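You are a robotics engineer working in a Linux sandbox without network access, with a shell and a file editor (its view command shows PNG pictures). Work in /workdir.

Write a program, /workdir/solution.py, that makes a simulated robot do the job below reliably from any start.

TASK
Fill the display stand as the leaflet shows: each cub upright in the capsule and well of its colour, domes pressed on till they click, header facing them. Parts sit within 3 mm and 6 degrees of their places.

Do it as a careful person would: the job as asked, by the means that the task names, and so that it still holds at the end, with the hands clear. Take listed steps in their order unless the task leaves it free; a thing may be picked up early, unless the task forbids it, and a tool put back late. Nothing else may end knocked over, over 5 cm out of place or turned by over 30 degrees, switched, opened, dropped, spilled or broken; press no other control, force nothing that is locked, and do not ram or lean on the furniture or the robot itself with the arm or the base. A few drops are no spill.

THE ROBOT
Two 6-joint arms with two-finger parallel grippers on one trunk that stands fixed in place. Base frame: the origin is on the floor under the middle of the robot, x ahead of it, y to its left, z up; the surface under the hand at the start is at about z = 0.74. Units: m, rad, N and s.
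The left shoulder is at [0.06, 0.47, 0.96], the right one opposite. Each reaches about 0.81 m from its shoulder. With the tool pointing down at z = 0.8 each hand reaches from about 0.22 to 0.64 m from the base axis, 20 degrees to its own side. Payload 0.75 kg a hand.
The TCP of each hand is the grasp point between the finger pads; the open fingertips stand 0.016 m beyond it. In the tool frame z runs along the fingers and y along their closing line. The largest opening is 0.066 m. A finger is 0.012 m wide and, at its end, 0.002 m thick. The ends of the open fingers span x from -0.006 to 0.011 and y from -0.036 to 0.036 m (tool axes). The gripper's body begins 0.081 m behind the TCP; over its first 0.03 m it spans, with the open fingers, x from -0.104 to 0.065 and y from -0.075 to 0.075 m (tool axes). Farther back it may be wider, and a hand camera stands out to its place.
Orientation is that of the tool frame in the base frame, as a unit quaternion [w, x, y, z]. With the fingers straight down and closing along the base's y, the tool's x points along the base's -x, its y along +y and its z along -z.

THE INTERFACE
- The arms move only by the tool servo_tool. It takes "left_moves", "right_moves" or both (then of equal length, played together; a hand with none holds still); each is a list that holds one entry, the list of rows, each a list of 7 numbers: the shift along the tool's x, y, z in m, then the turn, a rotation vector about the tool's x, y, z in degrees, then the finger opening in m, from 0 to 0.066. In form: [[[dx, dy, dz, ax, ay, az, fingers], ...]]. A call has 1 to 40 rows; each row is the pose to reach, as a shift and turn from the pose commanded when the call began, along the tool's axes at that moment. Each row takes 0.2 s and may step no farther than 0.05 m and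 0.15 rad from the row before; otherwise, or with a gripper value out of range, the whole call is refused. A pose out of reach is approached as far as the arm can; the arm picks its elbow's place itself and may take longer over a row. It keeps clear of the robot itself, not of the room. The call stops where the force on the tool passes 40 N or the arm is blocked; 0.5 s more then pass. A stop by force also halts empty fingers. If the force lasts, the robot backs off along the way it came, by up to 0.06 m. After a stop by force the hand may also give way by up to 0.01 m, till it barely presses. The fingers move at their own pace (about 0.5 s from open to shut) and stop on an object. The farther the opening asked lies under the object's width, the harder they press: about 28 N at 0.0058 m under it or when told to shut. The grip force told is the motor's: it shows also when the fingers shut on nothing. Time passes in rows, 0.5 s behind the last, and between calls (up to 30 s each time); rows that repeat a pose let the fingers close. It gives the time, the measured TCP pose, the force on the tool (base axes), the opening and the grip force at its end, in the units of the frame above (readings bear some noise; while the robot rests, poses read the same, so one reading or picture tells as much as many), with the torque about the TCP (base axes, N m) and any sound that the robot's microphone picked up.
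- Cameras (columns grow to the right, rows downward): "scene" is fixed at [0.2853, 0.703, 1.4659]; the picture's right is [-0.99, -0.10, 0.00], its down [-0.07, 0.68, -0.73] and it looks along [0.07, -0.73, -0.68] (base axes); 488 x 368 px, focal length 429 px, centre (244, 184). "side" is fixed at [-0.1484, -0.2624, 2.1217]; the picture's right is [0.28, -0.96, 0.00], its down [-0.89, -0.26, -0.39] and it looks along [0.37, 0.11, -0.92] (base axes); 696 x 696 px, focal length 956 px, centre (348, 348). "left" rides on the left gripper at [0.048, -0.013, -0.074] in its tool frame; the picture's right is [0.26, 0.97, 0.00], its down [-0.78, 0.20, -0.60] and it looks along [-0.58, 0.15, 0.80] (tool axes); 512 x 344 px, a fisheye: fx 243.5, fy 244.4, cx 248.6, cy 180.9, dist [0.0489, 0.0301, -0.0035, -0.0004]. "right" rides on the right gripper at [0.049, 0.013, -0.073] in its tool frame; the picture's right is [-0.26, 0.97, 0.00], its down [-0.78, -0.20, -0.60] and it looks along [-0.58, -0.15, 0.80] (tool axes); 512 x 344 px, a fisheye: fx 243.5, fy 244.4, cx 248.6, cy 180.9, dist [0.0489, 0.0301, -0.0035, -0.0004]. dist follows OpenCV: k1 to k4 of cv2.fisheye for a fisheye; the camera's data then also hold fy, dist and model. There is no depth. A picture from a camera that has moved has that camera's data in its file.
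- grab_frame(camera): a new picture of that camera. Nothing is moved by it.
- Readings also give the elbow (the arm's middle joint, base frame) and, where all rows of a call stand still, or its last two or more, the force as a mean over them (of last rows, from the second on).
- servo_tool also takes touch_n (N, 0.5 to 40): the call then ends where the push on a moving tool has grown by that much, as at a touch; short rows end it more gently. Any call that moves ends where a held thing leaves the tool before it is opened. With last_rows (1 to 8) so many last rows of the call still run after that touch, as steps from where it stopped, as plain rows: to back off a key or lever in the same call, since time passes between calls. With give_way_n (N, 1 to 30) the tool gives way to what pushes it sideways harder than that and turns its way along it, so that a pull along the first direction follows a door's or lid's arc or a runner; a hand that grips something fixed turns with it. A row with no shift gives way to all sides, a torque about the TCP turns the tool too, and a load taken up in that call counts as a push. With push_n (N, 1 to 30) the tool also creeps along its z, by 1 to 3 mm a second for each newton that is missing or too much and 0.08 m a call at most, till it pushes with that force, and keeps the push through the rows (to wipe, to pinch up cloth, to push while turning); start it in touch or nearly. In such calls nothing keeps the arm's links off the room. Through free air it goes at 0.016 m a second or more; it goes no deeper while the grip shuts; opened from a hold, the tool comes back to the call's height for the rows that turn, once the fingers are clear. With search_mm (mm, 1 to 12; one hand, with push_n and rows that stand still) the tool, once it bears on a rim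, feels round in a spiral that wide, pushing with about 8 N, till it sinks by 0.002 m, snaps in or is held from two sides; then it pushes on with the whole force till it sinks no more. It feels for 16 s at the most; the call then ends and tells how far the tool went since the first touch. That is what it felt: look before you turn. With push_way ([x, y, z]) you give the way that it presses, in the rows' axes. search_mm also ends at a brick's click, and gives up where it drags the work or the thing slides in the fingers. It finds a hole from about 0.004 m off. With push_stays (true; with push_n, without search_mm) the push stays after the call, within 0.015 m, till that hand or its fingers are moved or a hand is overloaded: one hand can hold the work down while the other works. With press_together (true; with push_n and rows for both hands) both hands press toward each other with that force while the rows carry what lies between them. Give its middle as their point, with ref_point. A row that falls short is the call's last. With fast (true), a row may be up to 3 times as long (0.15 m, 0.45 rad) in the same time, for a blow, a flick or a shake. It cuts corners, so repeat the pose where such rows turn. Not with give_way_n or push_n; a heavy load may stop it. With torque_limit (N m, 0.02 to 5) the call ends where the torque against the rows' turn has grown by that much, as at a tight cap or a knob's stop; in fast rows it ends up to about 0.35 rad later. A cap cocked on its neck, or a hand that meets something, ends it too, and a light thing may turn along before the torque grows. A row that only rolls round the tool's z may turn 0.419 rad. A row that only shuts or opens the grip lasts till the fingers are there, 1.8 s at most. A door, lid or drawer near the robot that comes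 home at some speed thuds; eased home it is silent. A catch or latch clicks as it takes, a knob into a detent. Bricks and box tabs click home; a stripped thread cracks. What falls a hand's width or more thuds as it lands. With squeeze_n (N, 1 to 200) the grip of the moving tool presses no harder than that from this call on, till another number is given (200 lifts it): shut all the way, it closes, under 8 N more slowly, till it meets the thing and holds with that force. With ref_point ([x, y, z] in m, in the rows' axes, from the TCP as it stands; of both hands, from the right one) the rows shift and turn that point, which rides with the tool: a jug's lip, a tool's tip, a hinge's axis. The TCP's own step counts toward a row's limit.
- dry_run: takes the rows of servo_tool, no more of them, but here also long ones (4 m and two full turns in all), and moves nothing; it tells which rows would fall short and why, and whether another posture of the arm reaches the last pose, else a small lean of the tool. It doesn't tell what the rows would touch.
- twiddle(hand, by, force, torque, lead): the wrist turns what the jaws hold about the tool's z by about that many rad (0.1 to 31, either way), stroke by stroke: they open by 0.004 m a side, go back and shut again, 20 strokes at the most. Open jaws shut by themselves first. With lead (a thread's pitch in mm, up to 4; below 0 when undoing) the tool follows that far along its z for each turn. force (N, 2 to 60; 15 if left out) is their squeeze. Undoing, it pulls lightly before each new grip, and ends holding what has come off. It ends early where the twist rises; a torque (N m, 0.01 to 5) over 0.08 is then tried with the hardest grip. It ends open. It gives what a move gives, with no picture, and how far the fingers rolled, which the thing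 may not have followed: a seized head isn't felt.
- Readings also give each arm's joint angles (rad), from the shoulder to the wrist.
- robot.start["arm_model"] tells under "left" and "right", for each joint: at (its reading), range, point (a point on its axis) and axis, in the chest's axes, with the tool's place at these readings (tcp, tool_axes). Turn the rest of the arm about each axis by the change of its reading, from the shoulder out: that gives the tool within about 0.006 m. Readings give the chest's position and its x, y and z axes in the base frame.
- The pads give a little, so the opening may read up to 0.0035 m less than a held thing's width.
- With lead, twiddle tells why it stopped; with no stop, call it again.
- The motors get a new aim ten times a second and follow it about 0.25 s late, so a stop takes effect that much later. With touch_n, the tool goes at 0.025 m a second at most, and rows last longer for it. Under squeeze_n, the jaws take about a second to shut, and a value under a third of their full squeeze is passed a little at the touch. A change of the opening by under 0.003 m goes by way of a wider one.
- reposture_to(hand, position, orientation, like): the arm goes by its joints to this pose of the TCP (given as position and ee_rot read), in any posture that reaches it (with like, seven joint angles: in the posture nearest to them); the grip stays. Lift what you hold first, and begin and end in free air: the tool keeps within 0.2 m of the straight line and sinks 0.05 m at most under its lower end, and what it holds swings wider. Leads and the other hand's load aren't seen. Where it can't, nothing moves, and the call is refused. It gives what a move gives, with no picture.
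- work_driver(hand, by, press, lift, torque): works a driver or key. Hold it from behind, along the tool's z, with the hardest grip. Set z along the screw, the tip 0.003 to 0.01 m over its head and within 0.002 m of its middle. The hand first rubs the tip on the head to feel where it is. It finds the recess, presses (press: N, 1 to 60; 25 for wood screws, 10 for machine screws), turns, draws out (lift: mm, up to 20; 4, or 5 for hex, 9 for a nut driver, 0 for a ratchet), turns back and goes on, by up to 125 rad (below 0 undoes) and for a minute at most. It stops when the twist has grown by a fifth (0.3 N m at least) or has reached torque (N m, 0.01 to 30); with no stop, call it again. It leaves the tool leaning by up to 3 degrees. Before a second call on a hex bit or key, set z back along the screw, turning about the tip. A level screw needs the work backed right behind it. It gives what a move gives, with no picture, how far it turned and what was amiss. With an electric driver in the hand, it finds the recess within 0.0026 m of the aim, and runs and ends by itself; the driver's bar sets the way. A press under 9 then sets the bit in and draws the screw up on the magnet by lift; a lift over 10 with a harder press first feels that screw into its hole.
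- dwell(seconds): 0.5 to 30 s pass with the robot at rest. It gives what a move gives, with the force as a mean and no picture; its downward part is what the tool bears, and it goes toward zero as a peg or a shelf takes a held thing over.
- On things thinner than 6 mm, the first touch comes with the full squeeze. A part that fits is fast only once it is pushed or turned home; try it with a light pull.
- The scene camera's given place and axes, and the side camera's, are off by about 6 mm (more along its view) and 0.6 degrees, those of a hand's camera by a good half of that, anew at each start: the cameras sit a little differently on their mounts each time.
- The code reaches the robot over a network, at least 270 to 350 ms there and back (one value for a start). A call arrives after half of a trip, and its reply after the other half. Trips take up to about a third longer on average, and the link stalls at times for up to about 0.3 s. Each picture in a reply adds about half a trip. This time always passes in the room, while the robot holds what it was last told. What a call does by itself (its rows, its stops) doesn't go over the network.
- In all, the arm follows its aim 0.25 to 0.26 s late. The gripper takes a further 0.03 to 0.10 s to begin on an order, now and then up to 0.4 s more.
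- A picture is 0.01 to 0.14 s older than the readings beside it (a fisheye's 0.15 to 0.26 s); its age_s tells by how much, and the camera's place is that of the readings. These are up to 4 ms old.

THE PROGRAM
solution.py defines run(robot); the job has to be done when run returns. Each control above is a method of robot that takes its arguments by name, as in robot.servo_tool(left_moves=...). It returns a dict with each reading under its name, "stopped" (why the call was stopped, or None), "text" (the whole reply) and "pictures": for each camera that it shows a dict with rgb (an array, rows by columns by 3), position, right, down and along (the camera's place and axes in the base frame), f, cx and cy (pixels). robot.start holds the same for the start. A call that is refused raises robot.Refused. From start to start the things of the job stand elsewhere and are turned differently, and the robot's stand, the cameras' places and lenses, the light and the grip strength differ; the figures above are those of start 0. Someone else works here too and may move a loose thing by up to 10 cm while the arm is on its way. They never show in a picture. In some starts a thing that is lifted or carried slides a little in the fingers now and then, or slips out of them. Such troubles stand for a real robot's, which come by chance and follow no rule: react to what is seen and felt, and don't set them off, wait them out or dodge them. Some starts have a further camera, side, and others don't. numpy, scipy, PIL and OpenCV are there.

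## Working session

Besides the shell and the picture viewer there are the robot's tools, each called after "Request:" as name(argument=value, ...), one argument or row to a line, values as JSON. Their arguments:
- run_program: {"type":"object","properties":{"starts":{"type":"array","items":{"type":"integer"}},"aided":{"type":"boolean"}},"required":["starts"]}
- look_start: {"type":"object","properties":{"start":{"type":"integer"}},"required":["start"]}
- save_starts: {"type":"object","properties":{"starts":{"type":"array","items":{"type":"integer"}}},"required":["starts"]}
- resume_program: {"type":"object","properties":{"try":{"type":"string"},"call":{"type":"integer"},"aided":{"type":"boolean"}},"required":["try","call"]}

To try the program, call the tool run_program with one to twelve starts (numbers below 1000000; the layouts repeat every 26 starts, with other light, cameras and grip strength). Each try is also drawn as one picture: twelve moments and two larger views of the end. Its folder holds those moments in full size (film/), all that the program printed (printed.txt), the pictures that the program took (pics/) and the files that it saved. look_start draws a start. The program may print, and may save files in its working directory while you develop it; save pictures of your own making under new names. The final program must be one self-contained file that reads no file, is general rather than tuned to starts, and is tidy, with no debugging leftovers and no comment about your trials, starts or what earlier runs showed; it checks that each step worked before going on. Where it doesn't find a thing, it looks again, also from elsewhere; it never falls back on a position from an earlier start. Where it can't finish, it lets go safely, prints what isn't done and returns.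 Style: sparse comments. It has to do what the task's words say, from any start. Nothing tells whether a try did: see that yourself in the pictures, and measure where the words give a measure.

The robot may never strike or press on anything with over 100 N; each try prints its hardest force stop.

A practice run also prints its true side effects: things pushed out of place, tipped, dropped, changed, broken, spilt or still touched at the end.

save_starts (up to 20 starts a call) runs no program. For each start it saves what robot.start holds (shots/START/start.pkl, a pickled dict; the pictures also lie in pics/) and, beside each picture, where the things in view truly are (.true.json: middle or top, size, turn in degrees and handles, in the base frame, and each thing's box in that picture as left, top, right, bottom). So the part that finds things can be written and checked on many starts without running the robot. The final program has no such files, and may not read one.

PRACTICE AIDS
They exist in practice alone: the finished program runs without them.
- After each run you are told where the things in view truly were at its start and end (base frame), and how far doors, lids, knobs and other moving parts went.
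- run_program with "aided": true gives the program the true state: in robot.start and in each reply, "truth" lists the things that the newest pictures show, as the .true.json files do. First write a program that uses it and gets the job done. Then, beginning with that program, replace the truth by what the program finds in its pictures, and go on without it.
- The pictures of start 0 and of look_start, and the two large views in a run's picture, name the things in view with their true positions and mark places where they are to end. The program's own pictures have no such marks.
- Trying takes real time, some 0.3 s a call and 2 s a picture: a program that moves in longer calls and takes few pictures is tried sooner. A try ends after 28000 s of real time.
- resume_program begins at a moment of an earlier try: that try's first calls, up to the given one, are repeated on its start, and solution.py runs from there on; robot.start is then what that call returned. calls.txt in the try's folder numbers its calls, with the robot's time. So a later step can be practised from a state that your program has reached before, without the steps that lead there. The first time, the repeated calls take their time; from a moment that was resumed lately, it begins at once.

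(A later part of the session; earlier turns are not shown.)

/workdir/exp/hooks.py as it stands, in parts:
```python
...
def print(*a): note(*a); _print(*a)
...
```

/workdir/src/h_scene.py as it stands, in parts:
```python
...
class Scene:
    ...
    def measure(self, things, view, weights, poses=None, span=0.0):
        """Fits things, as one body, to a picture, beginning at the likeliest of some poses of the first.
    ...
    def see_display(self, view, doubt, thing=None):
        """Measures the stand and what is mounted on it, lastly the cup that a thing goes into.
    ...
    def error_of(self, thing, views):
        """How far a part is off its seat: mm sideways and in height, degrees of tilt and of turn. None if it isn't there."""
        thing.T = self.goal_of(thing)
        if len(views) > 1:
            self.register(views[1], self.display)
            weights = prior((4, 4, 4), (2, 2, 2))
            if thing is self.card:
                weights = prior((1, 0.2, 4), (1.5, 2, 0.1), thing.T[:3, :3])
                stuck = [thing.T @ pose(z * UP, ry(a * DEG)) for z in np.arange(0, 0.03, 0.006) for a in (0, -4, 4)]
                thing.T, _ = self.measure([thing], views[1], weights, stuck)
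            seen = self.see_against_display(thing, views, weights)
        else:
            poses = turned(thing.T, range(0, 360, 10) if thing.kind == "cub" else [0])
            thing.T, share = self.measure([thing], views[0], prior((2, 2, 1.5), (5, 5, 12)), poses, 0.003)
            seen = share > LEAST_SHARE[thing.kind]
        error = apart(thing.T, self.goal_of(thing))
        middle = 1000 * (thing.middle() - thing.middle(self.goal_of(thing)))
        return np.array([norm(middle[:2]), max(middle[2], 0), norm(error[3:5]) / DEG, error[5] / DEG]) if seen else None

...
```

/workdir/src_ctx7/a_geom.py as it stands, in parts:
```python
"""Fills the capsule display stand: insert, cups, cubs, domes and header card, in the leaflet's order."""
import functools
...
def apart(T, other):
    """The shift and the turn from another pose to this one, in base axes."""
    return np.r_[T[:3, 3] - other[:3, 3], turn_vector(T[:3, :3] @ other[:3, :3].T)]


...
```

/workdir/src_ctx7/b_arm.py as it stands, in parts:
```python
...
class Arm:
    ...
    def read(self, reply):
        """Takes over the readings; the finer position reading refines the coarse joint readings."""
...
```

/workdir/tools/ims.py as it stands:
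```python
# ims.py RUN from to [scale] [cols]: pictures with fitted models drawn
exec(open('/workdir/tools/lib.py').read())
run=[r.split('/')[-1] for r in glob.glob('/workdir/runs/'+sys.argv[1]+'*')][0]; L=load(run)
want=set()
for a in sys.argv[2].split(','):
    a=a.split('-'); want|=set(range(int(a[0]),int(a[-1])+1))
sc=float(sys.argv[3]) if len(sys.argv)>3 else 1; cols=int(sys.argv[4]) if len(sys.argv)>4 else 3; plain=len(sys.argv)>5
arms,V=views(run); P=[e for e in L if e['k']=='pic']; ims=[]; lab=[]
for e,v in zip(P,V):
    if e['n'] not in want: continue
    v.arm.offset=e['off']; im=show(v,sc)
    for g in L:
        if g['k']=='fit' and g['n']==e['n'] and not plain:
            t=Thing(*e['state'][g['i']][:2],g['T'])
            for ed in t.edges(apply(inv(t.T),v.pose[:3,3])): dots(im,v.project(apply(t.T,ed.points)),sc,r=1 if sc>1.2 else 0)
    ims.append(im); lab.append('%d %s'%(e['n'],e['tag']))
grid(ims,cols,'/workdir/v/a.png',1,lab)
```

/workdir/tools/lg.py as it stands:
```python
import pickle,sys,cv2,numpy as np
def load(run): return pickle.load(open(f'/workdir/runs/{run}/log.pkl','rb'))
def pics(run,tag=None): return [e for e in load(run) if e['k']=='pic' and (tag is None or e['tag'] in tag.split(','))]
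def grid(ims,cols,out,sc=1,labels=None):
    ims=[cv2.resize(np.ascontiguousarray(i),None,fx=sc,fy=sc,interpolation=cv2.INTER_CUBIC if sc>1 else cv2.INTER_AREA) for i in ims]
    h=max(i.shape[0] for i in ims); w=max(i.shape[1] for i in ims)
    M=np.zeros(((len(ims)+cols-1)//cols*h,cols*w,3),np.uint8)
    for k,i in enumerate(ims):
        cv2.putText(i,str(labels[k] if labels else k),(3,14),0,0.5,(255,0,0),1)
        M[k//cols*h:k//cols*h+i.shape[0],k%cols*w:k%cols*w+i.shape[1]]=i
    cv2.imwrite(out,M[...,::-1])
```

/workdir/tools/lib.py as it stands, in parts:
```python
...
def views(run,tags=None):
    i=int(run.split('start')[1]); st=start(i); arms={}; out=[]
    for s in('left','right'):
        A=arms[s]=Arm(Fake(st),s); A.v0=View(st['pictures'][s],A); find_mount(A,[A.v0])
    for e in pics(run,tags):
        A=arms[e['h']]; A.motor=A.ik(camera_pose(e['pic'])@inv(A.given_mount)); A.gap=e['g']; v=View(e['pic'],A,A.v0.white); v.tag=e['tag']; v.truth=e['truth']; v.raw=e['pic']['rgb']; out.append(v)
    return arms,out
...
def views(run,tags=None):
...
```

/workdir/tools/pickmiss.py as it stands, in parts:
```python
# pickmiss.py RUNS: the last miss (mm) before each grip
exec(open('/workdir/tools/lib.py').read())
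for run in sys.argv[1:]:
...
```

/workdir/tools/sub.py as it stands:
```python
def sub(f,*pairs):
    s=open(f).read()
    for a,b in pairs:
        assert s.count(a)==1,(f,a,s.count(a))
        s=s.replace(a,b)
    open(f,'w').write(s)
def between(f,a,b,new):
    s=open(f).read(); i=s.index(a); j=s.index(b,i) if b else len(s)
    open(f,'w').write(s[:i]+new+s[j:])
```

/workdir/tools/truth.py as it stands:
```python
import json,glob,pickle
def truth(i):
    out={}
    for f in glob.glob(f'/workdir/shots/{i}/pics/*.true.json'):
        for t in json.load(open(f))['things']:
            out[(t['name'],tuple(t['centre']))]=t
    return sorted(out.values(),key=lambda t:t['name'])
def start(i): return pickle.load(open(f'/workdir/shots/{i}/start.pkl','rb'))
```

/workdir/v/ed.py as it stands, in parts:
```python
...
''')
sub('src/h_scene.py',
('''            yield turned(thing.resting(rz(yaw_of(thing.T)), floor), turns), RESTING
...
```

```bash
cd /workdir; export OMP_NUM_THREADS=1; python - <<'E'
import sys; sys.path.insert(0,'tools')
from sub import *
sub('src/h_scene.py',('for a in (0, -4, 4)]\n                thing.T, _ = self.measure([thing], views[1], weights, stuck)','for a in (0, -3, 3, -7, 7)]\n                thing.T, _ = self.measure([thing], views[1], weights, stuck, 0.0007)'))
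E
cat > tools/recheck.py <<'E'
# recheck.py RUNS: replays the checks of the seated card
exec(open('/workdir/tools/lib.py').read())
np.set_printoptions(precision=1)
for run in sys.argv[1:]:
    L=load(run); arms,V=views(run); P=[(e,v) for e,v in zip([e for e in L if e['k']=='pic'],V)]; print(run)
    for k,g in enumerate(L):
        if g['k']=='note' and g['text'].startswith(('slid','placed card')):
            n=[e['n'] for e in L[:k] if e['k']=='pic'][-1]; two=[(e,v) for e,v in P if e['n'] in(n-1,n)]; S=Scene()
            for e,v in two: v.arm.offset=e['off']; v.arm.motor=e['q']
            for t,s in zip(S.things,two[0][0]['state']): t.T,t.mounted=s[2],bool(s[3])
            vs=[v for e,v in two]; S.see_display(vs[0],3,S.card); err=S.error_of(S.card,vs)
            t=[t for e,v in two for t in e['truth'] or [] if t['name']=='header card'][-1]
            print('  ',n,g['text'].replace('card ',''),'->',err,'true z%.0f t%d'%(t['centre'][2]*1000-803,t['tilt']))
E
python tools/recheck.py 030_start9 030_start20 030_start22 > v/o1.txt & python tools/recheck.py 030_start0 030_start4 030_start5 030_start16 030_start19 > v/o2.txt; wait; cat v/o1.txt v/o2.txt
```

```text
030_start9
   180 slid [ 1.1  0.   0.9 -0. ] -> [ 1.4  0.   0.8 -0.2] true z0 t0
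   185 placed [ 1.4  0.2  0.9 -0.2] -> [ 1.4  0.2  0.9 -0.2] true z0 t0
   244 slid [1.4 0.  1.4 0.3] -> [1.5 0.  1.4 0. ] true z0 t1
   249 placed [ 2.4  0.5  0.2 -0.3] -> [1.5 0.2 0.8 0. ] true z0 t0
   397 slid [ 1.   0.   0.5 -0.2] -> [ 1.4  0.   1.1 -0.1] true z0 t0
   402 placed [8.6 4.5 0.2 0.1] -> [ 0.4  0.   0.7 -0.3] true z0 t0
   435 slid [1.6 0.  1.4 0. ] -> [ 0.6  0.   0.7 -0.1] true z0 t1
   440 placed [ 2.1  0.4  0.6 -1.3] -> [ 2.1  0.5  1.2 -0.2] true z0 t0
030_start20
   118 slid [ 9.4 17.4  7.2 -1.8] -> [ 4.6 13.4  7.   0.8] true z14 t7
   197 slid [ 5.6 14.   7.7 -2.2] -> [ 5.8 14.3  8.  -0.1] true z13 t8
   250 slid [ 2.9  0.8  1.  -1.3] -> [ 1.1  0.   1.4 -0.1] true z0 t0
   255 placed [ 0.2  0.   0.2 -0. ] -> [0.4 0.  0.2 0. ] true z0 t0
   314 slid [ 0.2  0.   0.7 -0.1] -> [ 1.4  0.   0.4 -0.1] true z0 t0
   319 placed [3.7 1.6 2.6 0.2] -> [1.5 0.  0.3 0. ] true z0 t0
   489 slid [1.1 0.  0.6 0.4] -> [1.1 0.  0.6 0.3] true z0 t0
   494 placed [3.1 0.7 1.4 1.4] -> [2.3 0.4 1.4 0.4] true z0 t0
   630 slid [ 3.4  0.1  3.2 -0.3] -> [ 3.4  0.   3.2 -0.1] true z0 t2
   635 placed [3.  0.  3.1 0.1] -> [3.1 0.  3.  0.1] true z0 t2
   814 slid [ 4.6 12.6  5.9  0.2] -> [ 4.5 12.7  5.8  0.2] true z12 t5
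   838 slid [ 5.7 15.4  6.6  0.8] -> [ 4.9 14.9  7.   0.2] true z14 t7
   860 slid [3.7 1.8 2.2 0.6] -> [1.7 0.4 0.4 0.3] true z0 t0
   865 placed [ 6.8  3.   0.8 -0. ] -> [2.1 0.5 1.1 0.4] true z0 t0
   911 slid [ 3.6  0.8  1.4 -1.7] -> [2.  0.  2.6 0.2] true z0 t1
   916 placed [ 2.2  0.5  1.  -1.5] -> [ 1.8  0.3  1.  -0.3] true z0 t0
030_start22
   120 slid [ 5.3 12.7  6.5  0.1] -> [ 4.9 12.5  6.5  0. ] true z14 t7
   147 slid [3.1 0.  0.4 0.1] -> [1.3 0.  1.8 0.1] true z0 t0
   152 placed [2.  0.7 1.2 0.6] -> [2.7 2.2 2.7 0.1] true z0 t0
   204 slid [ 1.1  0.1  0.1 -0. ] -> [1.3 0.  0.  0. ] true z0 t0
   209 placed [1.  0.  0.5 0.2] -> [1.1 0.  1.6 0.2] true z0 t0
030_start0
   80 slid [ 2.6  0.2  3.8 -0.2] -> [5.7 0.  6.5 0.1] true z0 t0
   85 placed [ 0.2  0.   1.2 -0. ] -> [6.2 0.  6.4 0.3] true z0 t0
   174 slid [ 5.9  0.   8.6 -0.1] -> [ 0.9  0.   0.2 -0. ] true z0 t0
   179 placed [ 0.1  0.   0.9 -0.2] -> [ 0.7  0.   0.9 -0.1] true z0 t0
   233 slid [ 0.5  0.   1.1 -0.1] -> [4.5 0.  5.2 0.1] true z0 t0
   238 placed [ 2.7  0.2  4.  -0.1] -> [ 0.4  0.   1.  -0.1] true z0 t0
030_start4
   147 slid [ 3.9  0.   1.9 -1.6] -> [0.8 0.  0.4 0.1] true z0 t0
   152 placed [0.9 0.  2.2 0. ] -> [ 1.2  0.   0.6 -0.1] true z0 t0
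   245 slid [ 4.   0.   1.8 -1.2] -> [ 0.5  0.   1.1 -0.1] true z0 t1
   250 placed [ 0.6  0.   0.4 -0.9] -> [ 0.5  0.   1.  -0.2] true z0 t1
   479 slid [ 3.   0.   1.5 -1.4] -> [0.8 0.  0.3 0.1] true z0 t0
   484 placed [ 0.7  0.   1.9 -0.3] -> [ 1.3  0.   0.6 -0.2] true z0 t0
030_start5
   105 slid [1.2 0.2 1.  0. ] -> [2.3 0.8 2.5 0.2] true z0 t1
   110 placed [1.7 0.  1.2 0.3] -> [2.1 0.2 2.3 0.2] true z0 t1
   165 slid [ 0.9  0.   0.6 -0.2] -> [ 0.9  0.   0.5 -0. ] true z0 t0
   170 placed [0.8 0.  0.6 0.1] -> [0.8 0.  1.7 0.2] true z0 t0
   217 slid [ 1.   0.   0.3 -0.1] -> [ 1.1  0.   0.5 -0. ] true z0 t0
   222 placed [0.9 0.  0.5 0. ] -> [1.  0.  0.7 0.1] true z0 t0
030_start16
   100 slid [2.3 0.  1.9 0.1] -> [2.1 0.  2.1 0.1] true z0 t0
   105 placed [1.8 0.  1.5 0.2] -> [1.6 0.  1.6 0.1] true z0 t0
   143 slid [ 5.4 15.   6.  -0.3] -> [ 5.4 15.   6.  -0.2] true z13 t6
   169 slid [ 1.2  0.3  0.2 -0.1] -> [ 1.2  0.4  0.3 -0.1] true z0 t0
   174 placed [2.3 0.3 1.3 0.2] -> [2.2 0.3 1.3 0.2] true z0 t0
   239 slid [1.5 0.2 0.5 0.1] -> [ 0.7  0.   0.5 -0.1] true z0 t0
   244 placed [1.2 0.6 0.4 0.2] -> [1.2 0.5 0.4 0.2] true z0 t2
030_start19
   184 slid [3.4 0.8 0.9 0.1] -> [1.3 0.  0.8 0.1] true z0 t0
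   189 placed [ 1.9  0.   0.4 -0.4] -> [ 2.   0.   0.7 -0.4] true z0 t0
   604 slid [0.9 0.  1.8 0.7] -> [1.2 0.  1.2 0.1] true z0 t0
   609 placed [ 1.2  0.   0.8 -0.5] -> [1.3 0.  1.1 0.2] true z0 t0
```

```bash
cd /workdir; export OMP_NUM_THREADS=1; python tools/cards.py 030_start19 735 850; python - <<'E'
exec(open('/workdir/tools/lib.py').read())
L=load('030_start19')
for e in L:
    if e['k']=='fit' and 745<=e['n']<=800 and e['i']==11: print(e['n'],e['who'],'%.2f'%e['share'],apart(e['T'],e['T0'])*[1e3,1e3,1e3,57,57,57])
E
```

```text
739 ?       x -3.8 y -0.4 -0.7 z 35.8 36.6 mid y -1.3 z 36.2 lean -0.8 | true x -80.0 y  0.9 z 34.0 t1 y0 
743 ?       x  2.6 y  1.4  0.4 z 32.3 35.2 mid y -1.6 z 33.7 lean -2.6 | true x -75.0 y  0.1 z 32.0 t2 y0 
747 ?       x  6.3 y -1.6 -1.8 z 37.1 36.2 mid y -0.4 z 36.6 lean  1.4 | true x -76.0 y  1.1 z 35.0 t2 y0 
751 ?       x  0.5 y  0.1  1.5 z 37.1 36.5 mid y  2.6 z 36.7 lean  1.9 | true x -83.2 y  3.7 z 35.0 t2 y0 
755 ?       x  1.8 y -1.4  0.1 z 38.0 36.3 mid y  1.4 z 37.1 lean  2.2 | true x -84.1 y  2.6 z 36.0 t3 y0 
759 descend x  9.9 y  6.7  8.1 z 32.2 30.5 mid y  6.8 z 31.3 lean -0.6 | true x -82.4 y  6.7 z 32.0 t1 y1 
763 ?       x -1.3 y -3.4 -0.1 z 44.6 38.8 mid y -1.2 z 41.7 lean  0.6 | true x -91.0 y -0.7 z 43.0 t2 y1 
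766 line_up x -4.7 y -1.2 -1.0 z 44.8 43.3 mid y -1.0 z 44.0 lean  0.1 | true x -92.1 y  1.2 z 43.0 t1 y0 
770 ?       x  7.3 y  0.1 -0.9 z 42.0 41.3 mid y  0.2 z 41.6 lean  0.6 | true x -87.2 y  3.5 z 40.0 t1 y-1 
781 follow  x 10.9 y -3.5 -2.3 z 69.7 76.6 mid y -2.1 z 73.1 lean  0.8 | true x -95.0 y  0.1 z 69.0 t1 y0 
791 follow  x -8.2 y -1.0  0.3 z 79.9 78.8 mid y -0.6 z 79.4 lean -0.2 | true x -97.1 y  1.0 z 78.0 t0 y0 
794 put_in  x -2.8 y -2.1 -1.0 z 53.0 55.3 mid y -0.4 z 54.2 lean  1.2 | true x -89.1 y  2.4 z 52.0 t1 y-1 
798 ?       x  0.9 y -1.2 -4.0 z 46.4 36.5 mid y -3.6 z 41.4 lean -1.0 | true x -86.2 y  4.5 z 41.0 t1 y-1 
803 ?       x -0.3 y  0.9  0.6 z 38.3 39.3 mid y  1.7 z 38.8 lean  1.0 | true x -88.2 y  4.4 z 36.0 t2 y0 
807 ?       x -0.7 y  0.6  0.3 z 35.0 34.7 mid y  1.6 z 34.8 lean  1.2 | true x -87.2 y  3.5 z 33.0 t2 y0 
810 ?       x  8.2 y  0.5 -1.0 z 35.9 36.4 mid y  0.9 z 36.1 lean  1.2 | true x -86.2 y  3.5 z 34.0 t2 y0 
814 ?       x  8.2 y  0.5 -0.8 z 36.4 36.3 mid y  1.7 z 36.3 lean  1.9 | true x -93.2 y  4.2 z 34.0 t2 y0 
818 ?       x -1.4 y  0.7 -0.5 z 38.5 38.6 mid y  2.6 z 38.5 lean  2.6 | true x -100.3 y  4.8 z 36.0 t3 y0 
823 ?       x  4.2 y -1.1 -2.0 z 36.4 35.2 mid y -2.1 z 35.8 lean -0.6 | true x -99.1 y  0.9 z 34.0 t1 y0 
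827 descend x  7.9 y  5.1  4.1 z 31.4 43.6 mid y  1.2 z 37.3 lean -3.5 | true x -99.2 y  3.9 z 31.0 t4 y0 
832 ?       x -3.2 y -1.3 -0.6 z 43.8 41.0 mid y  0.2 z 42.3 lean  1.2 | true x -103.1 y  1.7 z 42.0 t2 y0 
748 see_held 0.49 [-0.146 -4.24   0.175 -0.308 -0.004 -0.014]
748 see_held 0.42 [ 7.092 -7.26  -3.894  0.577  0.021  0.029]
747 joint 1.00 [0. 0. 0. 0. 0. 0.]
748 joint 1.00 [-0.871 -2.624  1.879  0.778  1.025 -0.311]
752 see_held 0.42 [ 0.092 -0.874  0.784 -0.56  -0.003  0.004]
752 see_held 0.40 [-1.342 -6.466  0.459  0.609 -0.068 -0.054]
751 joint 1.00 [0. 0. 0. 0. 0. 0.]
752 joint 1.00 [-0.98  -4.198  1.462  0.691  0.918 -0.163]
756 see_held 0.45 [ 0.099 -0.366  0.42  -0.696  0.01   0.009]
756 see_held 0.44 [ 0.073 -6.863 -0.082 -0.14  -0.022 -0.03 ]
755 joint 1.00 [0. 0. 0. 0. 0. 0.]
756 joint 1.00 [-1.023 -4.127  1.436  1.134  0.954 -0.319]
760 see_held 0.48 [-0.052 -1.453 -4.365  1.763 -0.087 -0.04 ]
760 see_held 0.49 [ 1.645 -3.217 -5.57   2.056 -0.087 -0.04 ]
759 joint 1.00 [0. 0. 0. 0. 0. 0.]
760 joint 1.00 [-0.312 -5.667  2.284  0.633  1.058  0.029]
764 see_held 0.44 [ 0.06  -0.922  0.614 -0.258 -0.014 -0.011]
764 see_held 0.37 [-1.432 -7.107 -0.107  1.062 -0.056 -0.034]
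763 joint 1.00 [0. 0. 0. 0. 0. 0.]
764 joint 1.00 [-0.814 -1.904  1.584  1.019  0.972 -0.418]
767 see_held 0.40 [ 0.151  0.832  0.212  0.425 -0.051 -0.013]
767 see_held 0.35 [ 7.191  2.851 -2.918 -0.058  0.063  0.041]
766 joint 1.00 [0. 0. 0. 0. 0. 0.]
767 joint 1.00 [-0.783  0.76   1.094  0.427  1.    -0.067]
771 see_held 0.40 [-0.132 -3.558  0.871  0.133 -0.031 -0.018]
771 see_held 0.42 [ 4.111 -6.625 -0.791 -0.103  0.036  0.052]
770 joint 1.00 [0. 0. 0. 0. 0. 0.]
771 joint 1.00 [-0.965 -1.947  0.618  0.194  1.053  0.068]
775 see_held 0.35 [-0.221 -4.808 -0.307  0.094 -0.025 -0.021]
775 see_held 0.31 [ 1.354 -6.14  -1.827  1.255 -0.109 -0.028]
782 see_held 0.41 [ 0.161  2.278  2.027 -0.785  0.047  0.006]
782 see_held 0.40 [ -8.265 -20.86   20.647 -12.452   0.738   0.118]
781 joint 1.00 [0. 0. 0. 0. 0. 0.]
782 joint 1.00 [-0.975 -9.898  0.096 -0.24   0.902  0.358]
785 see_held 0.34 [-0.312 -4.833  0.666 -3.34   0.198  0.005]
785 see_held 0.39 [ -3.518 -12.097   1.872  -3.491   0.21   -0.021]
792 see_held 0.41 [ 0.005 -0.2   -2.412  1.177 -0.059  0.002]
792 see_held 0.34 [-5.82  -4.56  -0.204  2.439 -0.117  0.003]
791 joint 1.00 [0. 0. 0. 0. 0. 0.]
792 joint 1.00 [ 0.111  3.685  1.445  0.685  0.914 -0.257]
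795 see_held 0.35 [ 0.129  0.036  4.134  1.629 -0.111 -0.036]
795 see_held 0.34 [ 2.866 -5.765  5.349 -1.177  0.074  0.026]
794 joint 1.00 [0. 0. 0. 0. 0. 0.]
795 joint 1.00 [-1.409 10.105 -2.123 -1.994  1.033  1.511]
799 see_held 0.37 [ 0.391  3.741  1.012  3.656 -0.305 -0.027]
799 see_held 0.36 [ -5.196  17.698 -19.472   7.447  -0.594  -0.033]
798 joint 1.00 [0. 0. 0. 0. 0. 0.]
799 joint 1.00 [-1.97   6.355 -2.065 -1.039  0.835  1.254]
```

```bash
cd /workdir; export OMP_NUM_THREADS=1; python tools/cards.py 030_start19 600 735 | cut -c1-130 | awk 'NR<14 || NR%3==0'; python tools/ims.py 030_start19 676-677,739-740 1.3 2
```

```text
600 descend x -0.4 y  0.8  2.5 z 20.1 15.8 mid y -0.4 z 17.9 lean -2.1 | true x  1.6 y -1.8 z 19.0 t2 y0 
628 follow  x 18.7 y -5.6 -9.7 z 73.7 74.0 mid y -6.0 z 73.8 lean  1.8 | true x -2.6 y -5.1 z 73.0 t1 y-1 
631 put_in  x  7.6 y -0.2  0.2 z 54.7 55.5 mid y -0.5 z 55.1 lean -0.5 | true x -20.0 y  1.0 z 53.0 t1 y0 
634 ?       x  7.3 y  2.5  3.3 z 42.0 41.7 mid y  1.1 z 41.8 lean -1.8 | true x -27.0 y  1.6 z 41.0 t1 y0 
639 ?       x -2.0 y  1.6 -3.7 z 41.7 44.6 mid y -0.2 z 43.2 lean  0.9 | true x -34.0 y  1.3 z 42.0 t1 y0 
644 ?       x  6.2 y -0.2 -1.6 z 40.1 41.6 mid y -1.3 z 40.9 lean -0.4 | true x -31.9 y -0.6 z 40.0 t1 y1 
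647 ?       x -8.7 y  1.8  3.6 z 41.0 42.0 mid y  1.4 z 41.5 lean -1.3 | true x -39.0 y  1.0 z 41.0 t1 y1 
650 ?       x  6.9 y  0.4  3.3 z 40.2 41.5 mid y  0.5 z 40.8 lean -1.4 | true x -30.8 y -1.6 z 41.0 t1 y2 
655 ?       x -0.2 y -1.9 -3.6 z 38.0 38.8 mid y -2.1 z 38.4 lean  0.7 | true x -36.9 y -0.9 z 37.0 t1 y1 
659 ?       x -1.0 y  2.1 -1.8 z 36.7 37.3 mid y  1.2 z 37.0 lean  1.0 | true x -34.0 y  2.3 z 36.0 t1 y0 
663 ?       x -4.7 y  1.8  0.2 z 36.5 36.0 mid y  2.2 z 36.2 lean  1.2 | true x -34.1 y  3.3 z 35.0 t1 y1 
666 ?       x -0.3 y  1.7 -0.9 z 35.9 36.7 mid y  1.2 z 36.3 lean  0.8 | true x -29.1 y  2.5 z 35.0 t1 y1 
670 descend x  6.4 y -1.6  3.2 z 31.8 20.1 mid y  0.6 z 25.9 lean -0.2 | true x -26.0 y  1.7 z 26.0 t3 y1 
679 ?       x -6.4 y -6.2 -1.5 z 45.7 43.2 mid y -5.0 z 44.4 lean -1.2 | true x -44.7 y -4.3 z 44.0 t1 y1 
689 ?       x  8.3 y  1.2  2.1 z 41.1 40.6 mid y  4.0 z 40.8 lean  2.5 | true x -23.9 y -1.2 z 42.0 t1 y0 
704 ?       x  7.1 y -1.2  0.2 z 34.0 34.6 mid y -1.3 z 34.3 lean -0.8 | true x -47.6 y -7.4 z 36.0 t2 y0 
716 descend x  6.9 y -0.3  3.2 z 29.1 26.9 mid y -2.6 z 27.8 lean -4.2 | true x -63.6 y -6.3 z 30.0 t4 y0 
728 ?       x -4.4 y  1.2  0.9 z 44.3 42.6 mid y  1.8 z 43.4 lean  0.8 | true x -82.2 y  3.8 z 42.0 t1 y0 
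```

View /workdir/v/a.png

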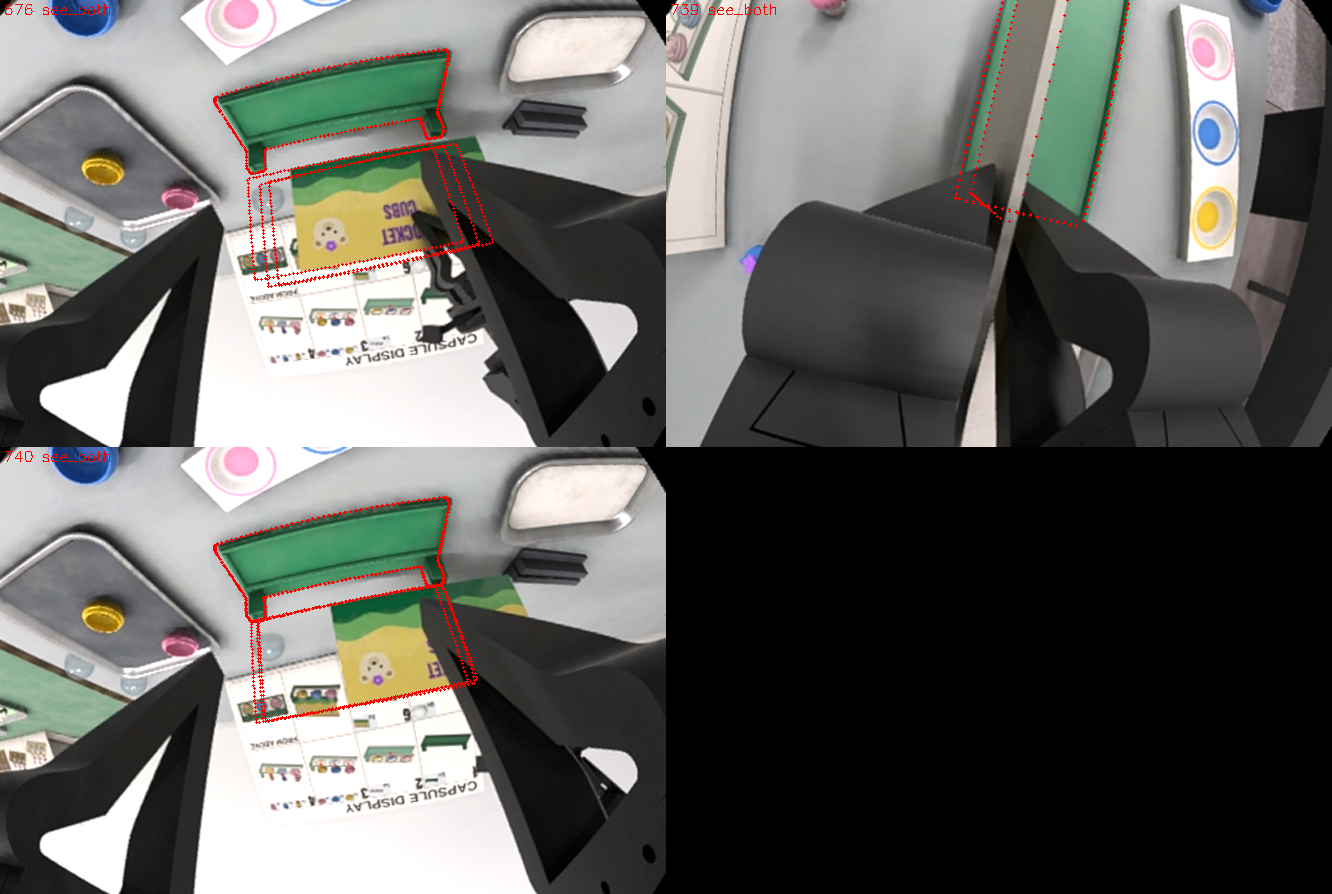

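```bash
cd /workdir; export OMP_NUM_THREADS=1; cat src/c_view.py; python - <<'E'
exec(open('/workdir/tools/lib.py').read())
for run in sorted(glob.glob('runs/030_*')+glob.glob('runs/029_*')):
    run=run.split('/')[1]; L=load(run); sh={}; sc=[]
    for e in L:
        if e['k']=='fit' and e['i']==11 and e['who']=='see_held': sh.setdefault(e['n'],e['share'])
        if e['k']=='fit' and e['i']==11 and e['who']=='see_card': sc.append(e['share'])
    if sh: print(run,np.percentile(list(sh.values()),[0,10,50,90]).round(2),'see_card',np.round(sc,2))
E
```

```text
# ---------------------------------------------------------------- pictures

def camera_pose(picture):
    u, _, v = np.linalg.svd(np.c_[picture["right"], picture["down"], picture["along"]])
    return pose(picture["position"], u @ v)


def sample(image, uv, how=cv2.INTER_LINEAR):
    points = np.asarray(uv, np.float32).reshape(-1, 2)
    padded = np.zeros((-(-len(points) // 1024) * 1024 or 1024, 2), np.float32)
    padded[:len(points)] = points
    out = cv2.remap(image, padded.reshape(-1, 1024, 2), None, how, borderMode=cv2.BORDER_REPLICATE)
    return out.reshape((-1,) + image.shape[2:])[:len(points)].reshape(uv.shape[:-1] + image.shape[2:])


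class Lens:
    def __init__(self, picture):
        self.size = np.array(picture["rgb"].shape[1::-1])
        self.focal = np.array([picture["f"], picture.get("fy", picture["f"])])
        self.centre = np.array([picture["cx"], picture["cy"]])
        self.fisheye = picture.get("model") == "fisheye"
        if self.fisheye:
            self.angles = np.linspace(0, 1.6, 1601)
            self.radii = self.angles * np.polyval(np.r_[picture["dist"][::-1], 1], self.angles ** 2)

    def project(self, points):
        if not self.fisheye:
            return self.centre + self.focal * points[..., :2] / np.maximum(points[..., 2:], 1e-6)
        off = np.hypot(points[..., 0], points[..., 1]) + 1e-12
        radius = np.interp(np.arctan2(off, points[..., 2]), self.angles, self.radii)
        return self.centre + self.focal * points[..., :2] * (radius / off)[..., None]

    def rays(self, uv):
        xy = (np.asarray(uv, float) - self.centre) / self.focal
        radius = norm(xy, axis=-1, keepdims=True) + 1e-12
        angle = np.interp(radius, self.radii, self.angles) if self.fisheye else np.arctan(radius)
        return np.concatenate([np.sin(angle) * xy / radius, np.cos(angle)], -1)

    def inside(self, uv):
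        within = ((uv > 1) & (uv < self.size - 2)).all(-1)
        return within & (norm(uv - self.centre, axis=-1) < 1.12 * self.focal[0])


HUES = {"pink": 336, "blue": 214, "yellow": 47, "green": 145, "purple": 283}
COLOURS = ("pink", "blue", "yellow")
CHROMA = np.array([[1, 0], [-0.5, 0.866], [-0.5, -0.866]], np.float32)
# Two convex pieces of a finger: x, distance outside the opening, z.
FINGER = 0.001 * np.array([
    [(-1.5, 0, 16.4), (8.3, 0, 16.4), (8.3, 2.3, 16.4), (-1.5, 2.3, 16.4),
     (-27, 6, -56), (23, 6, -56), (23, 33, -56), (-27, 33, -56)],
    [(19, 5, -36), (19, 24, -36), (29, 5, -47), (29, 26, -47), (31, 6, -54), (31, 28, -54),
     (-27, 6, -70), (24, 40, -70)]])


def finger_points(points, gap, side):
    return (np.asarray(points) + (0, gap / 2, 0)) * (1, side, 1)


class View:
    """One picture, white-balanced on the grey table, with the place it was taken from."""

    def __init__(self, picture, arm=None, white=None):
        self.lens, self.arm, self.given, self.correction = Lens(picture), arm, camera_pose(picture), np.eye(4)
        if arm:
            self.gap, self.motor = arm.gap, arm.ik(self.given @ inv(arm.given_mount))
            if np.abs(self.motor - arm.motor).max() > 0.01:
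                self.motor = arm.motor
        self.white = self.table_colour(picture["rgb"]) if white is None else white
        self.rgb = picture["rgb"].astype(np.float32) / self.white.astype(np.float32)

    @property
    def pose(self):
        return self.correction @ self.arm.fk(self.motor + self.arm.offset) @ self.arm.mount if self.arm else self.given

    def project(self, points):
        return self.lens.project(apply(inv(self.pose), points))

    def on_level(self, uv, z):
        camera = self.pose
        rays = self.lens.rays(uv) @ camera[:3, :3].T
        return camera[:3, 3] + rays * ((z - camera[2, 3]) / np.minimum(rays[..., 2], -1e-3))[..., None]

    def table_colour(self, rgb):
        x, y = np.meshgrid(np.arange(0.22, 0.7, 0.01), np.arange(-0.5, 0.55, 0.01))
        uv = self.project(np.stack([x, y, 0 * x + TABLE], -1).reshape(-1, 3))
        pixels = sample(rgb.astype(np.float32), uv[self.clear(uv)]) + 1
        pixels = pixels[pixels.sum(1) > np.percentile(pixels.sum(1), 35)]
        return np.median(pixels / pixels.mean(1, keepdims=True), 0) * np.percentile(pixels.mean(1), 35)

    def fingers(self):
        mask = np.zeros(self.lens.size[::-1], np.uint8)
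        s = np.linspace(0, 1, 7)[:, None, None, None]
        for piece, side in itertools.product(FINGER, (-1, 1)):
            corners = apply(inv(self.arm.mount), finger_points(piece, self.gap, side))
            chords = self.lens.project(s * corners + (1 - s) * corners[:, None]).round().astype(np.int32)
            for i, j, k in itertools.combinations(range(len(piece)), 3):
                cv2.fillPoly(mask, [np.r_[chords[:, i, j], chords[:, j, k], chords[:, k, i]]], 255)
        return cv2.dilate(mask, np.ones((5, 5), np.uint8))

    def clear(self, uv):
        """Which picture points are neither outside nor behind the fingers."""
        inside = self.lens.inside(uv)
        return inside & (sample(self.fingers, uv) < 128) if self.arm else inside

    @functools.lru_cache(40)
    def image(self, name, blur=0):
        """How much each pixel shows of a colour, of light, of darkness or of a dome's bluish haze."""
        if blur:
            return cv2.GaussianBlur(self.image(name), (0, 0), blur)
        light = self.rgb @ np.full(3, 1 / 3, np.float32)
        if name in HUES:
            chroma = self.rgb @ (CHROMA @ rz(HUES[name] * DEG)[:2, :2]).astype(np.float32)
            return np.maximum(chroma[..., 0] - np.abs(chroma[..., 1]), 0) / (cv2.blur(light, (25, 25)) + 0.25)
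        if name == "glass":
            tint = (self.rgb - light[..., None]) / (light[..., None] + 0.1) - np.float32([-0.05, 0.02, 0.03])
            return np.minimum(light, 0.65) - 0.2 * np.log(norm(cv2.GaussianBlur(tint, (0, 0), 0.8), axis=-1) + 0.03)
        return {"light": light, "dark": -light, "no red": -self.rgb[..., 0], "no blue": -self.rgb[..., 2]}[name]
029_start13 [0.64 0.65 0.73 0.76] see_card [0.86 0.9 ]
029_start20 [0.39 0.71 0.85 0.93] see_card [0.87 0.76 0.86]
029_start22 [0.23 0.7  0.8  0.91] see_card [0.85 0.75]
030_start0 [0.5  0.55 0.72 0.79] see_card [0.91 0.76 0.73]
030_start16 [0.25 0.53 0.69 0.78] see_card [0.92 0.95 0.85 0.8 ]
030_start19 [0.2  0.36 0.6  0.77] see_card [0.87 0.91 0.81 0.92]
030_start20 [0.29 0.65 0.78 0.86] see_card [0.89 0.72 0.91 0.9  0.86 0.9  0.78]
030_start22 [0.59 0.66 0.74 0.82] see_card [0.82 0.78 0.88 0.87]
030_start4 [0.28 0.75 0.82 0.84] see_card [0.89 0.78 0.94 0.95]
030_start5 [0.61 0.7  0.77 0.82] see_card [0.87 0.78 0.79 0.77]
030_start9 [0.7  0.72 0.79 0.87] see_card [0.89 0.83 0.89 0.89 0.86]
```

```bash
cd /workdir; export OMP_NUM_THREADS=1; python - <<'E'
exec(open('/workdir/tools/lib.py').read())
L=load('030_start19')
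for e in L:
    if e['k']=='fit' and 628<=e['n']<=632: print(e['n'],e['who'],e['what'],'%.2f'%e['share'],apart(e['T'],e['T0'])*[1e3,1e3,1e3,57,57,57])
E
python tools/ims.py 030_start19 629,632 1.5 2
```

```text
628 see_display stand 0.57 [ 3.256 11.729 -0.061 -0.66  -1.693  1.217]
629 register stand 0.80 [ -4.183 -16.747  -0.192   1.358   2.427  -0.552]
629 see_held card 0.68 [ 0.007 -3.536  5.569 -1.098  0.066  0.028]
628 joint stand J 1.00 [0. 0. 0. 0. 0. 0.]
628 joint card J 1.00 [0. 0. 0. 0. 0. 0.]
629 joint stand J 1.00 [ -4.195 -16.739  -0.186   1.358   2.427  -0.552]
629 joint card J 1.00 [ -0.925 -18.952  -1.866   1.358   2.427  -0.552]
631 see_display stand 0.48 [ 0.234  2.646 -0.074 -0.212  0.757 -0.206]
632 register stand 0.82 [ -3.705 -19.095   0.049   0.882   1.006  -0.373]
632 see_held card 0.56 [-0.007 -2.744 -2.077 -0.195 -0.016 -0.011]
631 joint stand J 1.00 [0. 0. 0. 0. 0. 0.]
631 joint card J 1.00 [0. 0. 0. 0. 0. 0.]
632 joint stand J 1.00 [ -3.712 -19.083   0.066   0.882   1.006  -0.373]
632 joint card J 1.00 [ -2.669 -20.289  -0.721   0.882   1.006  -0.373]
```

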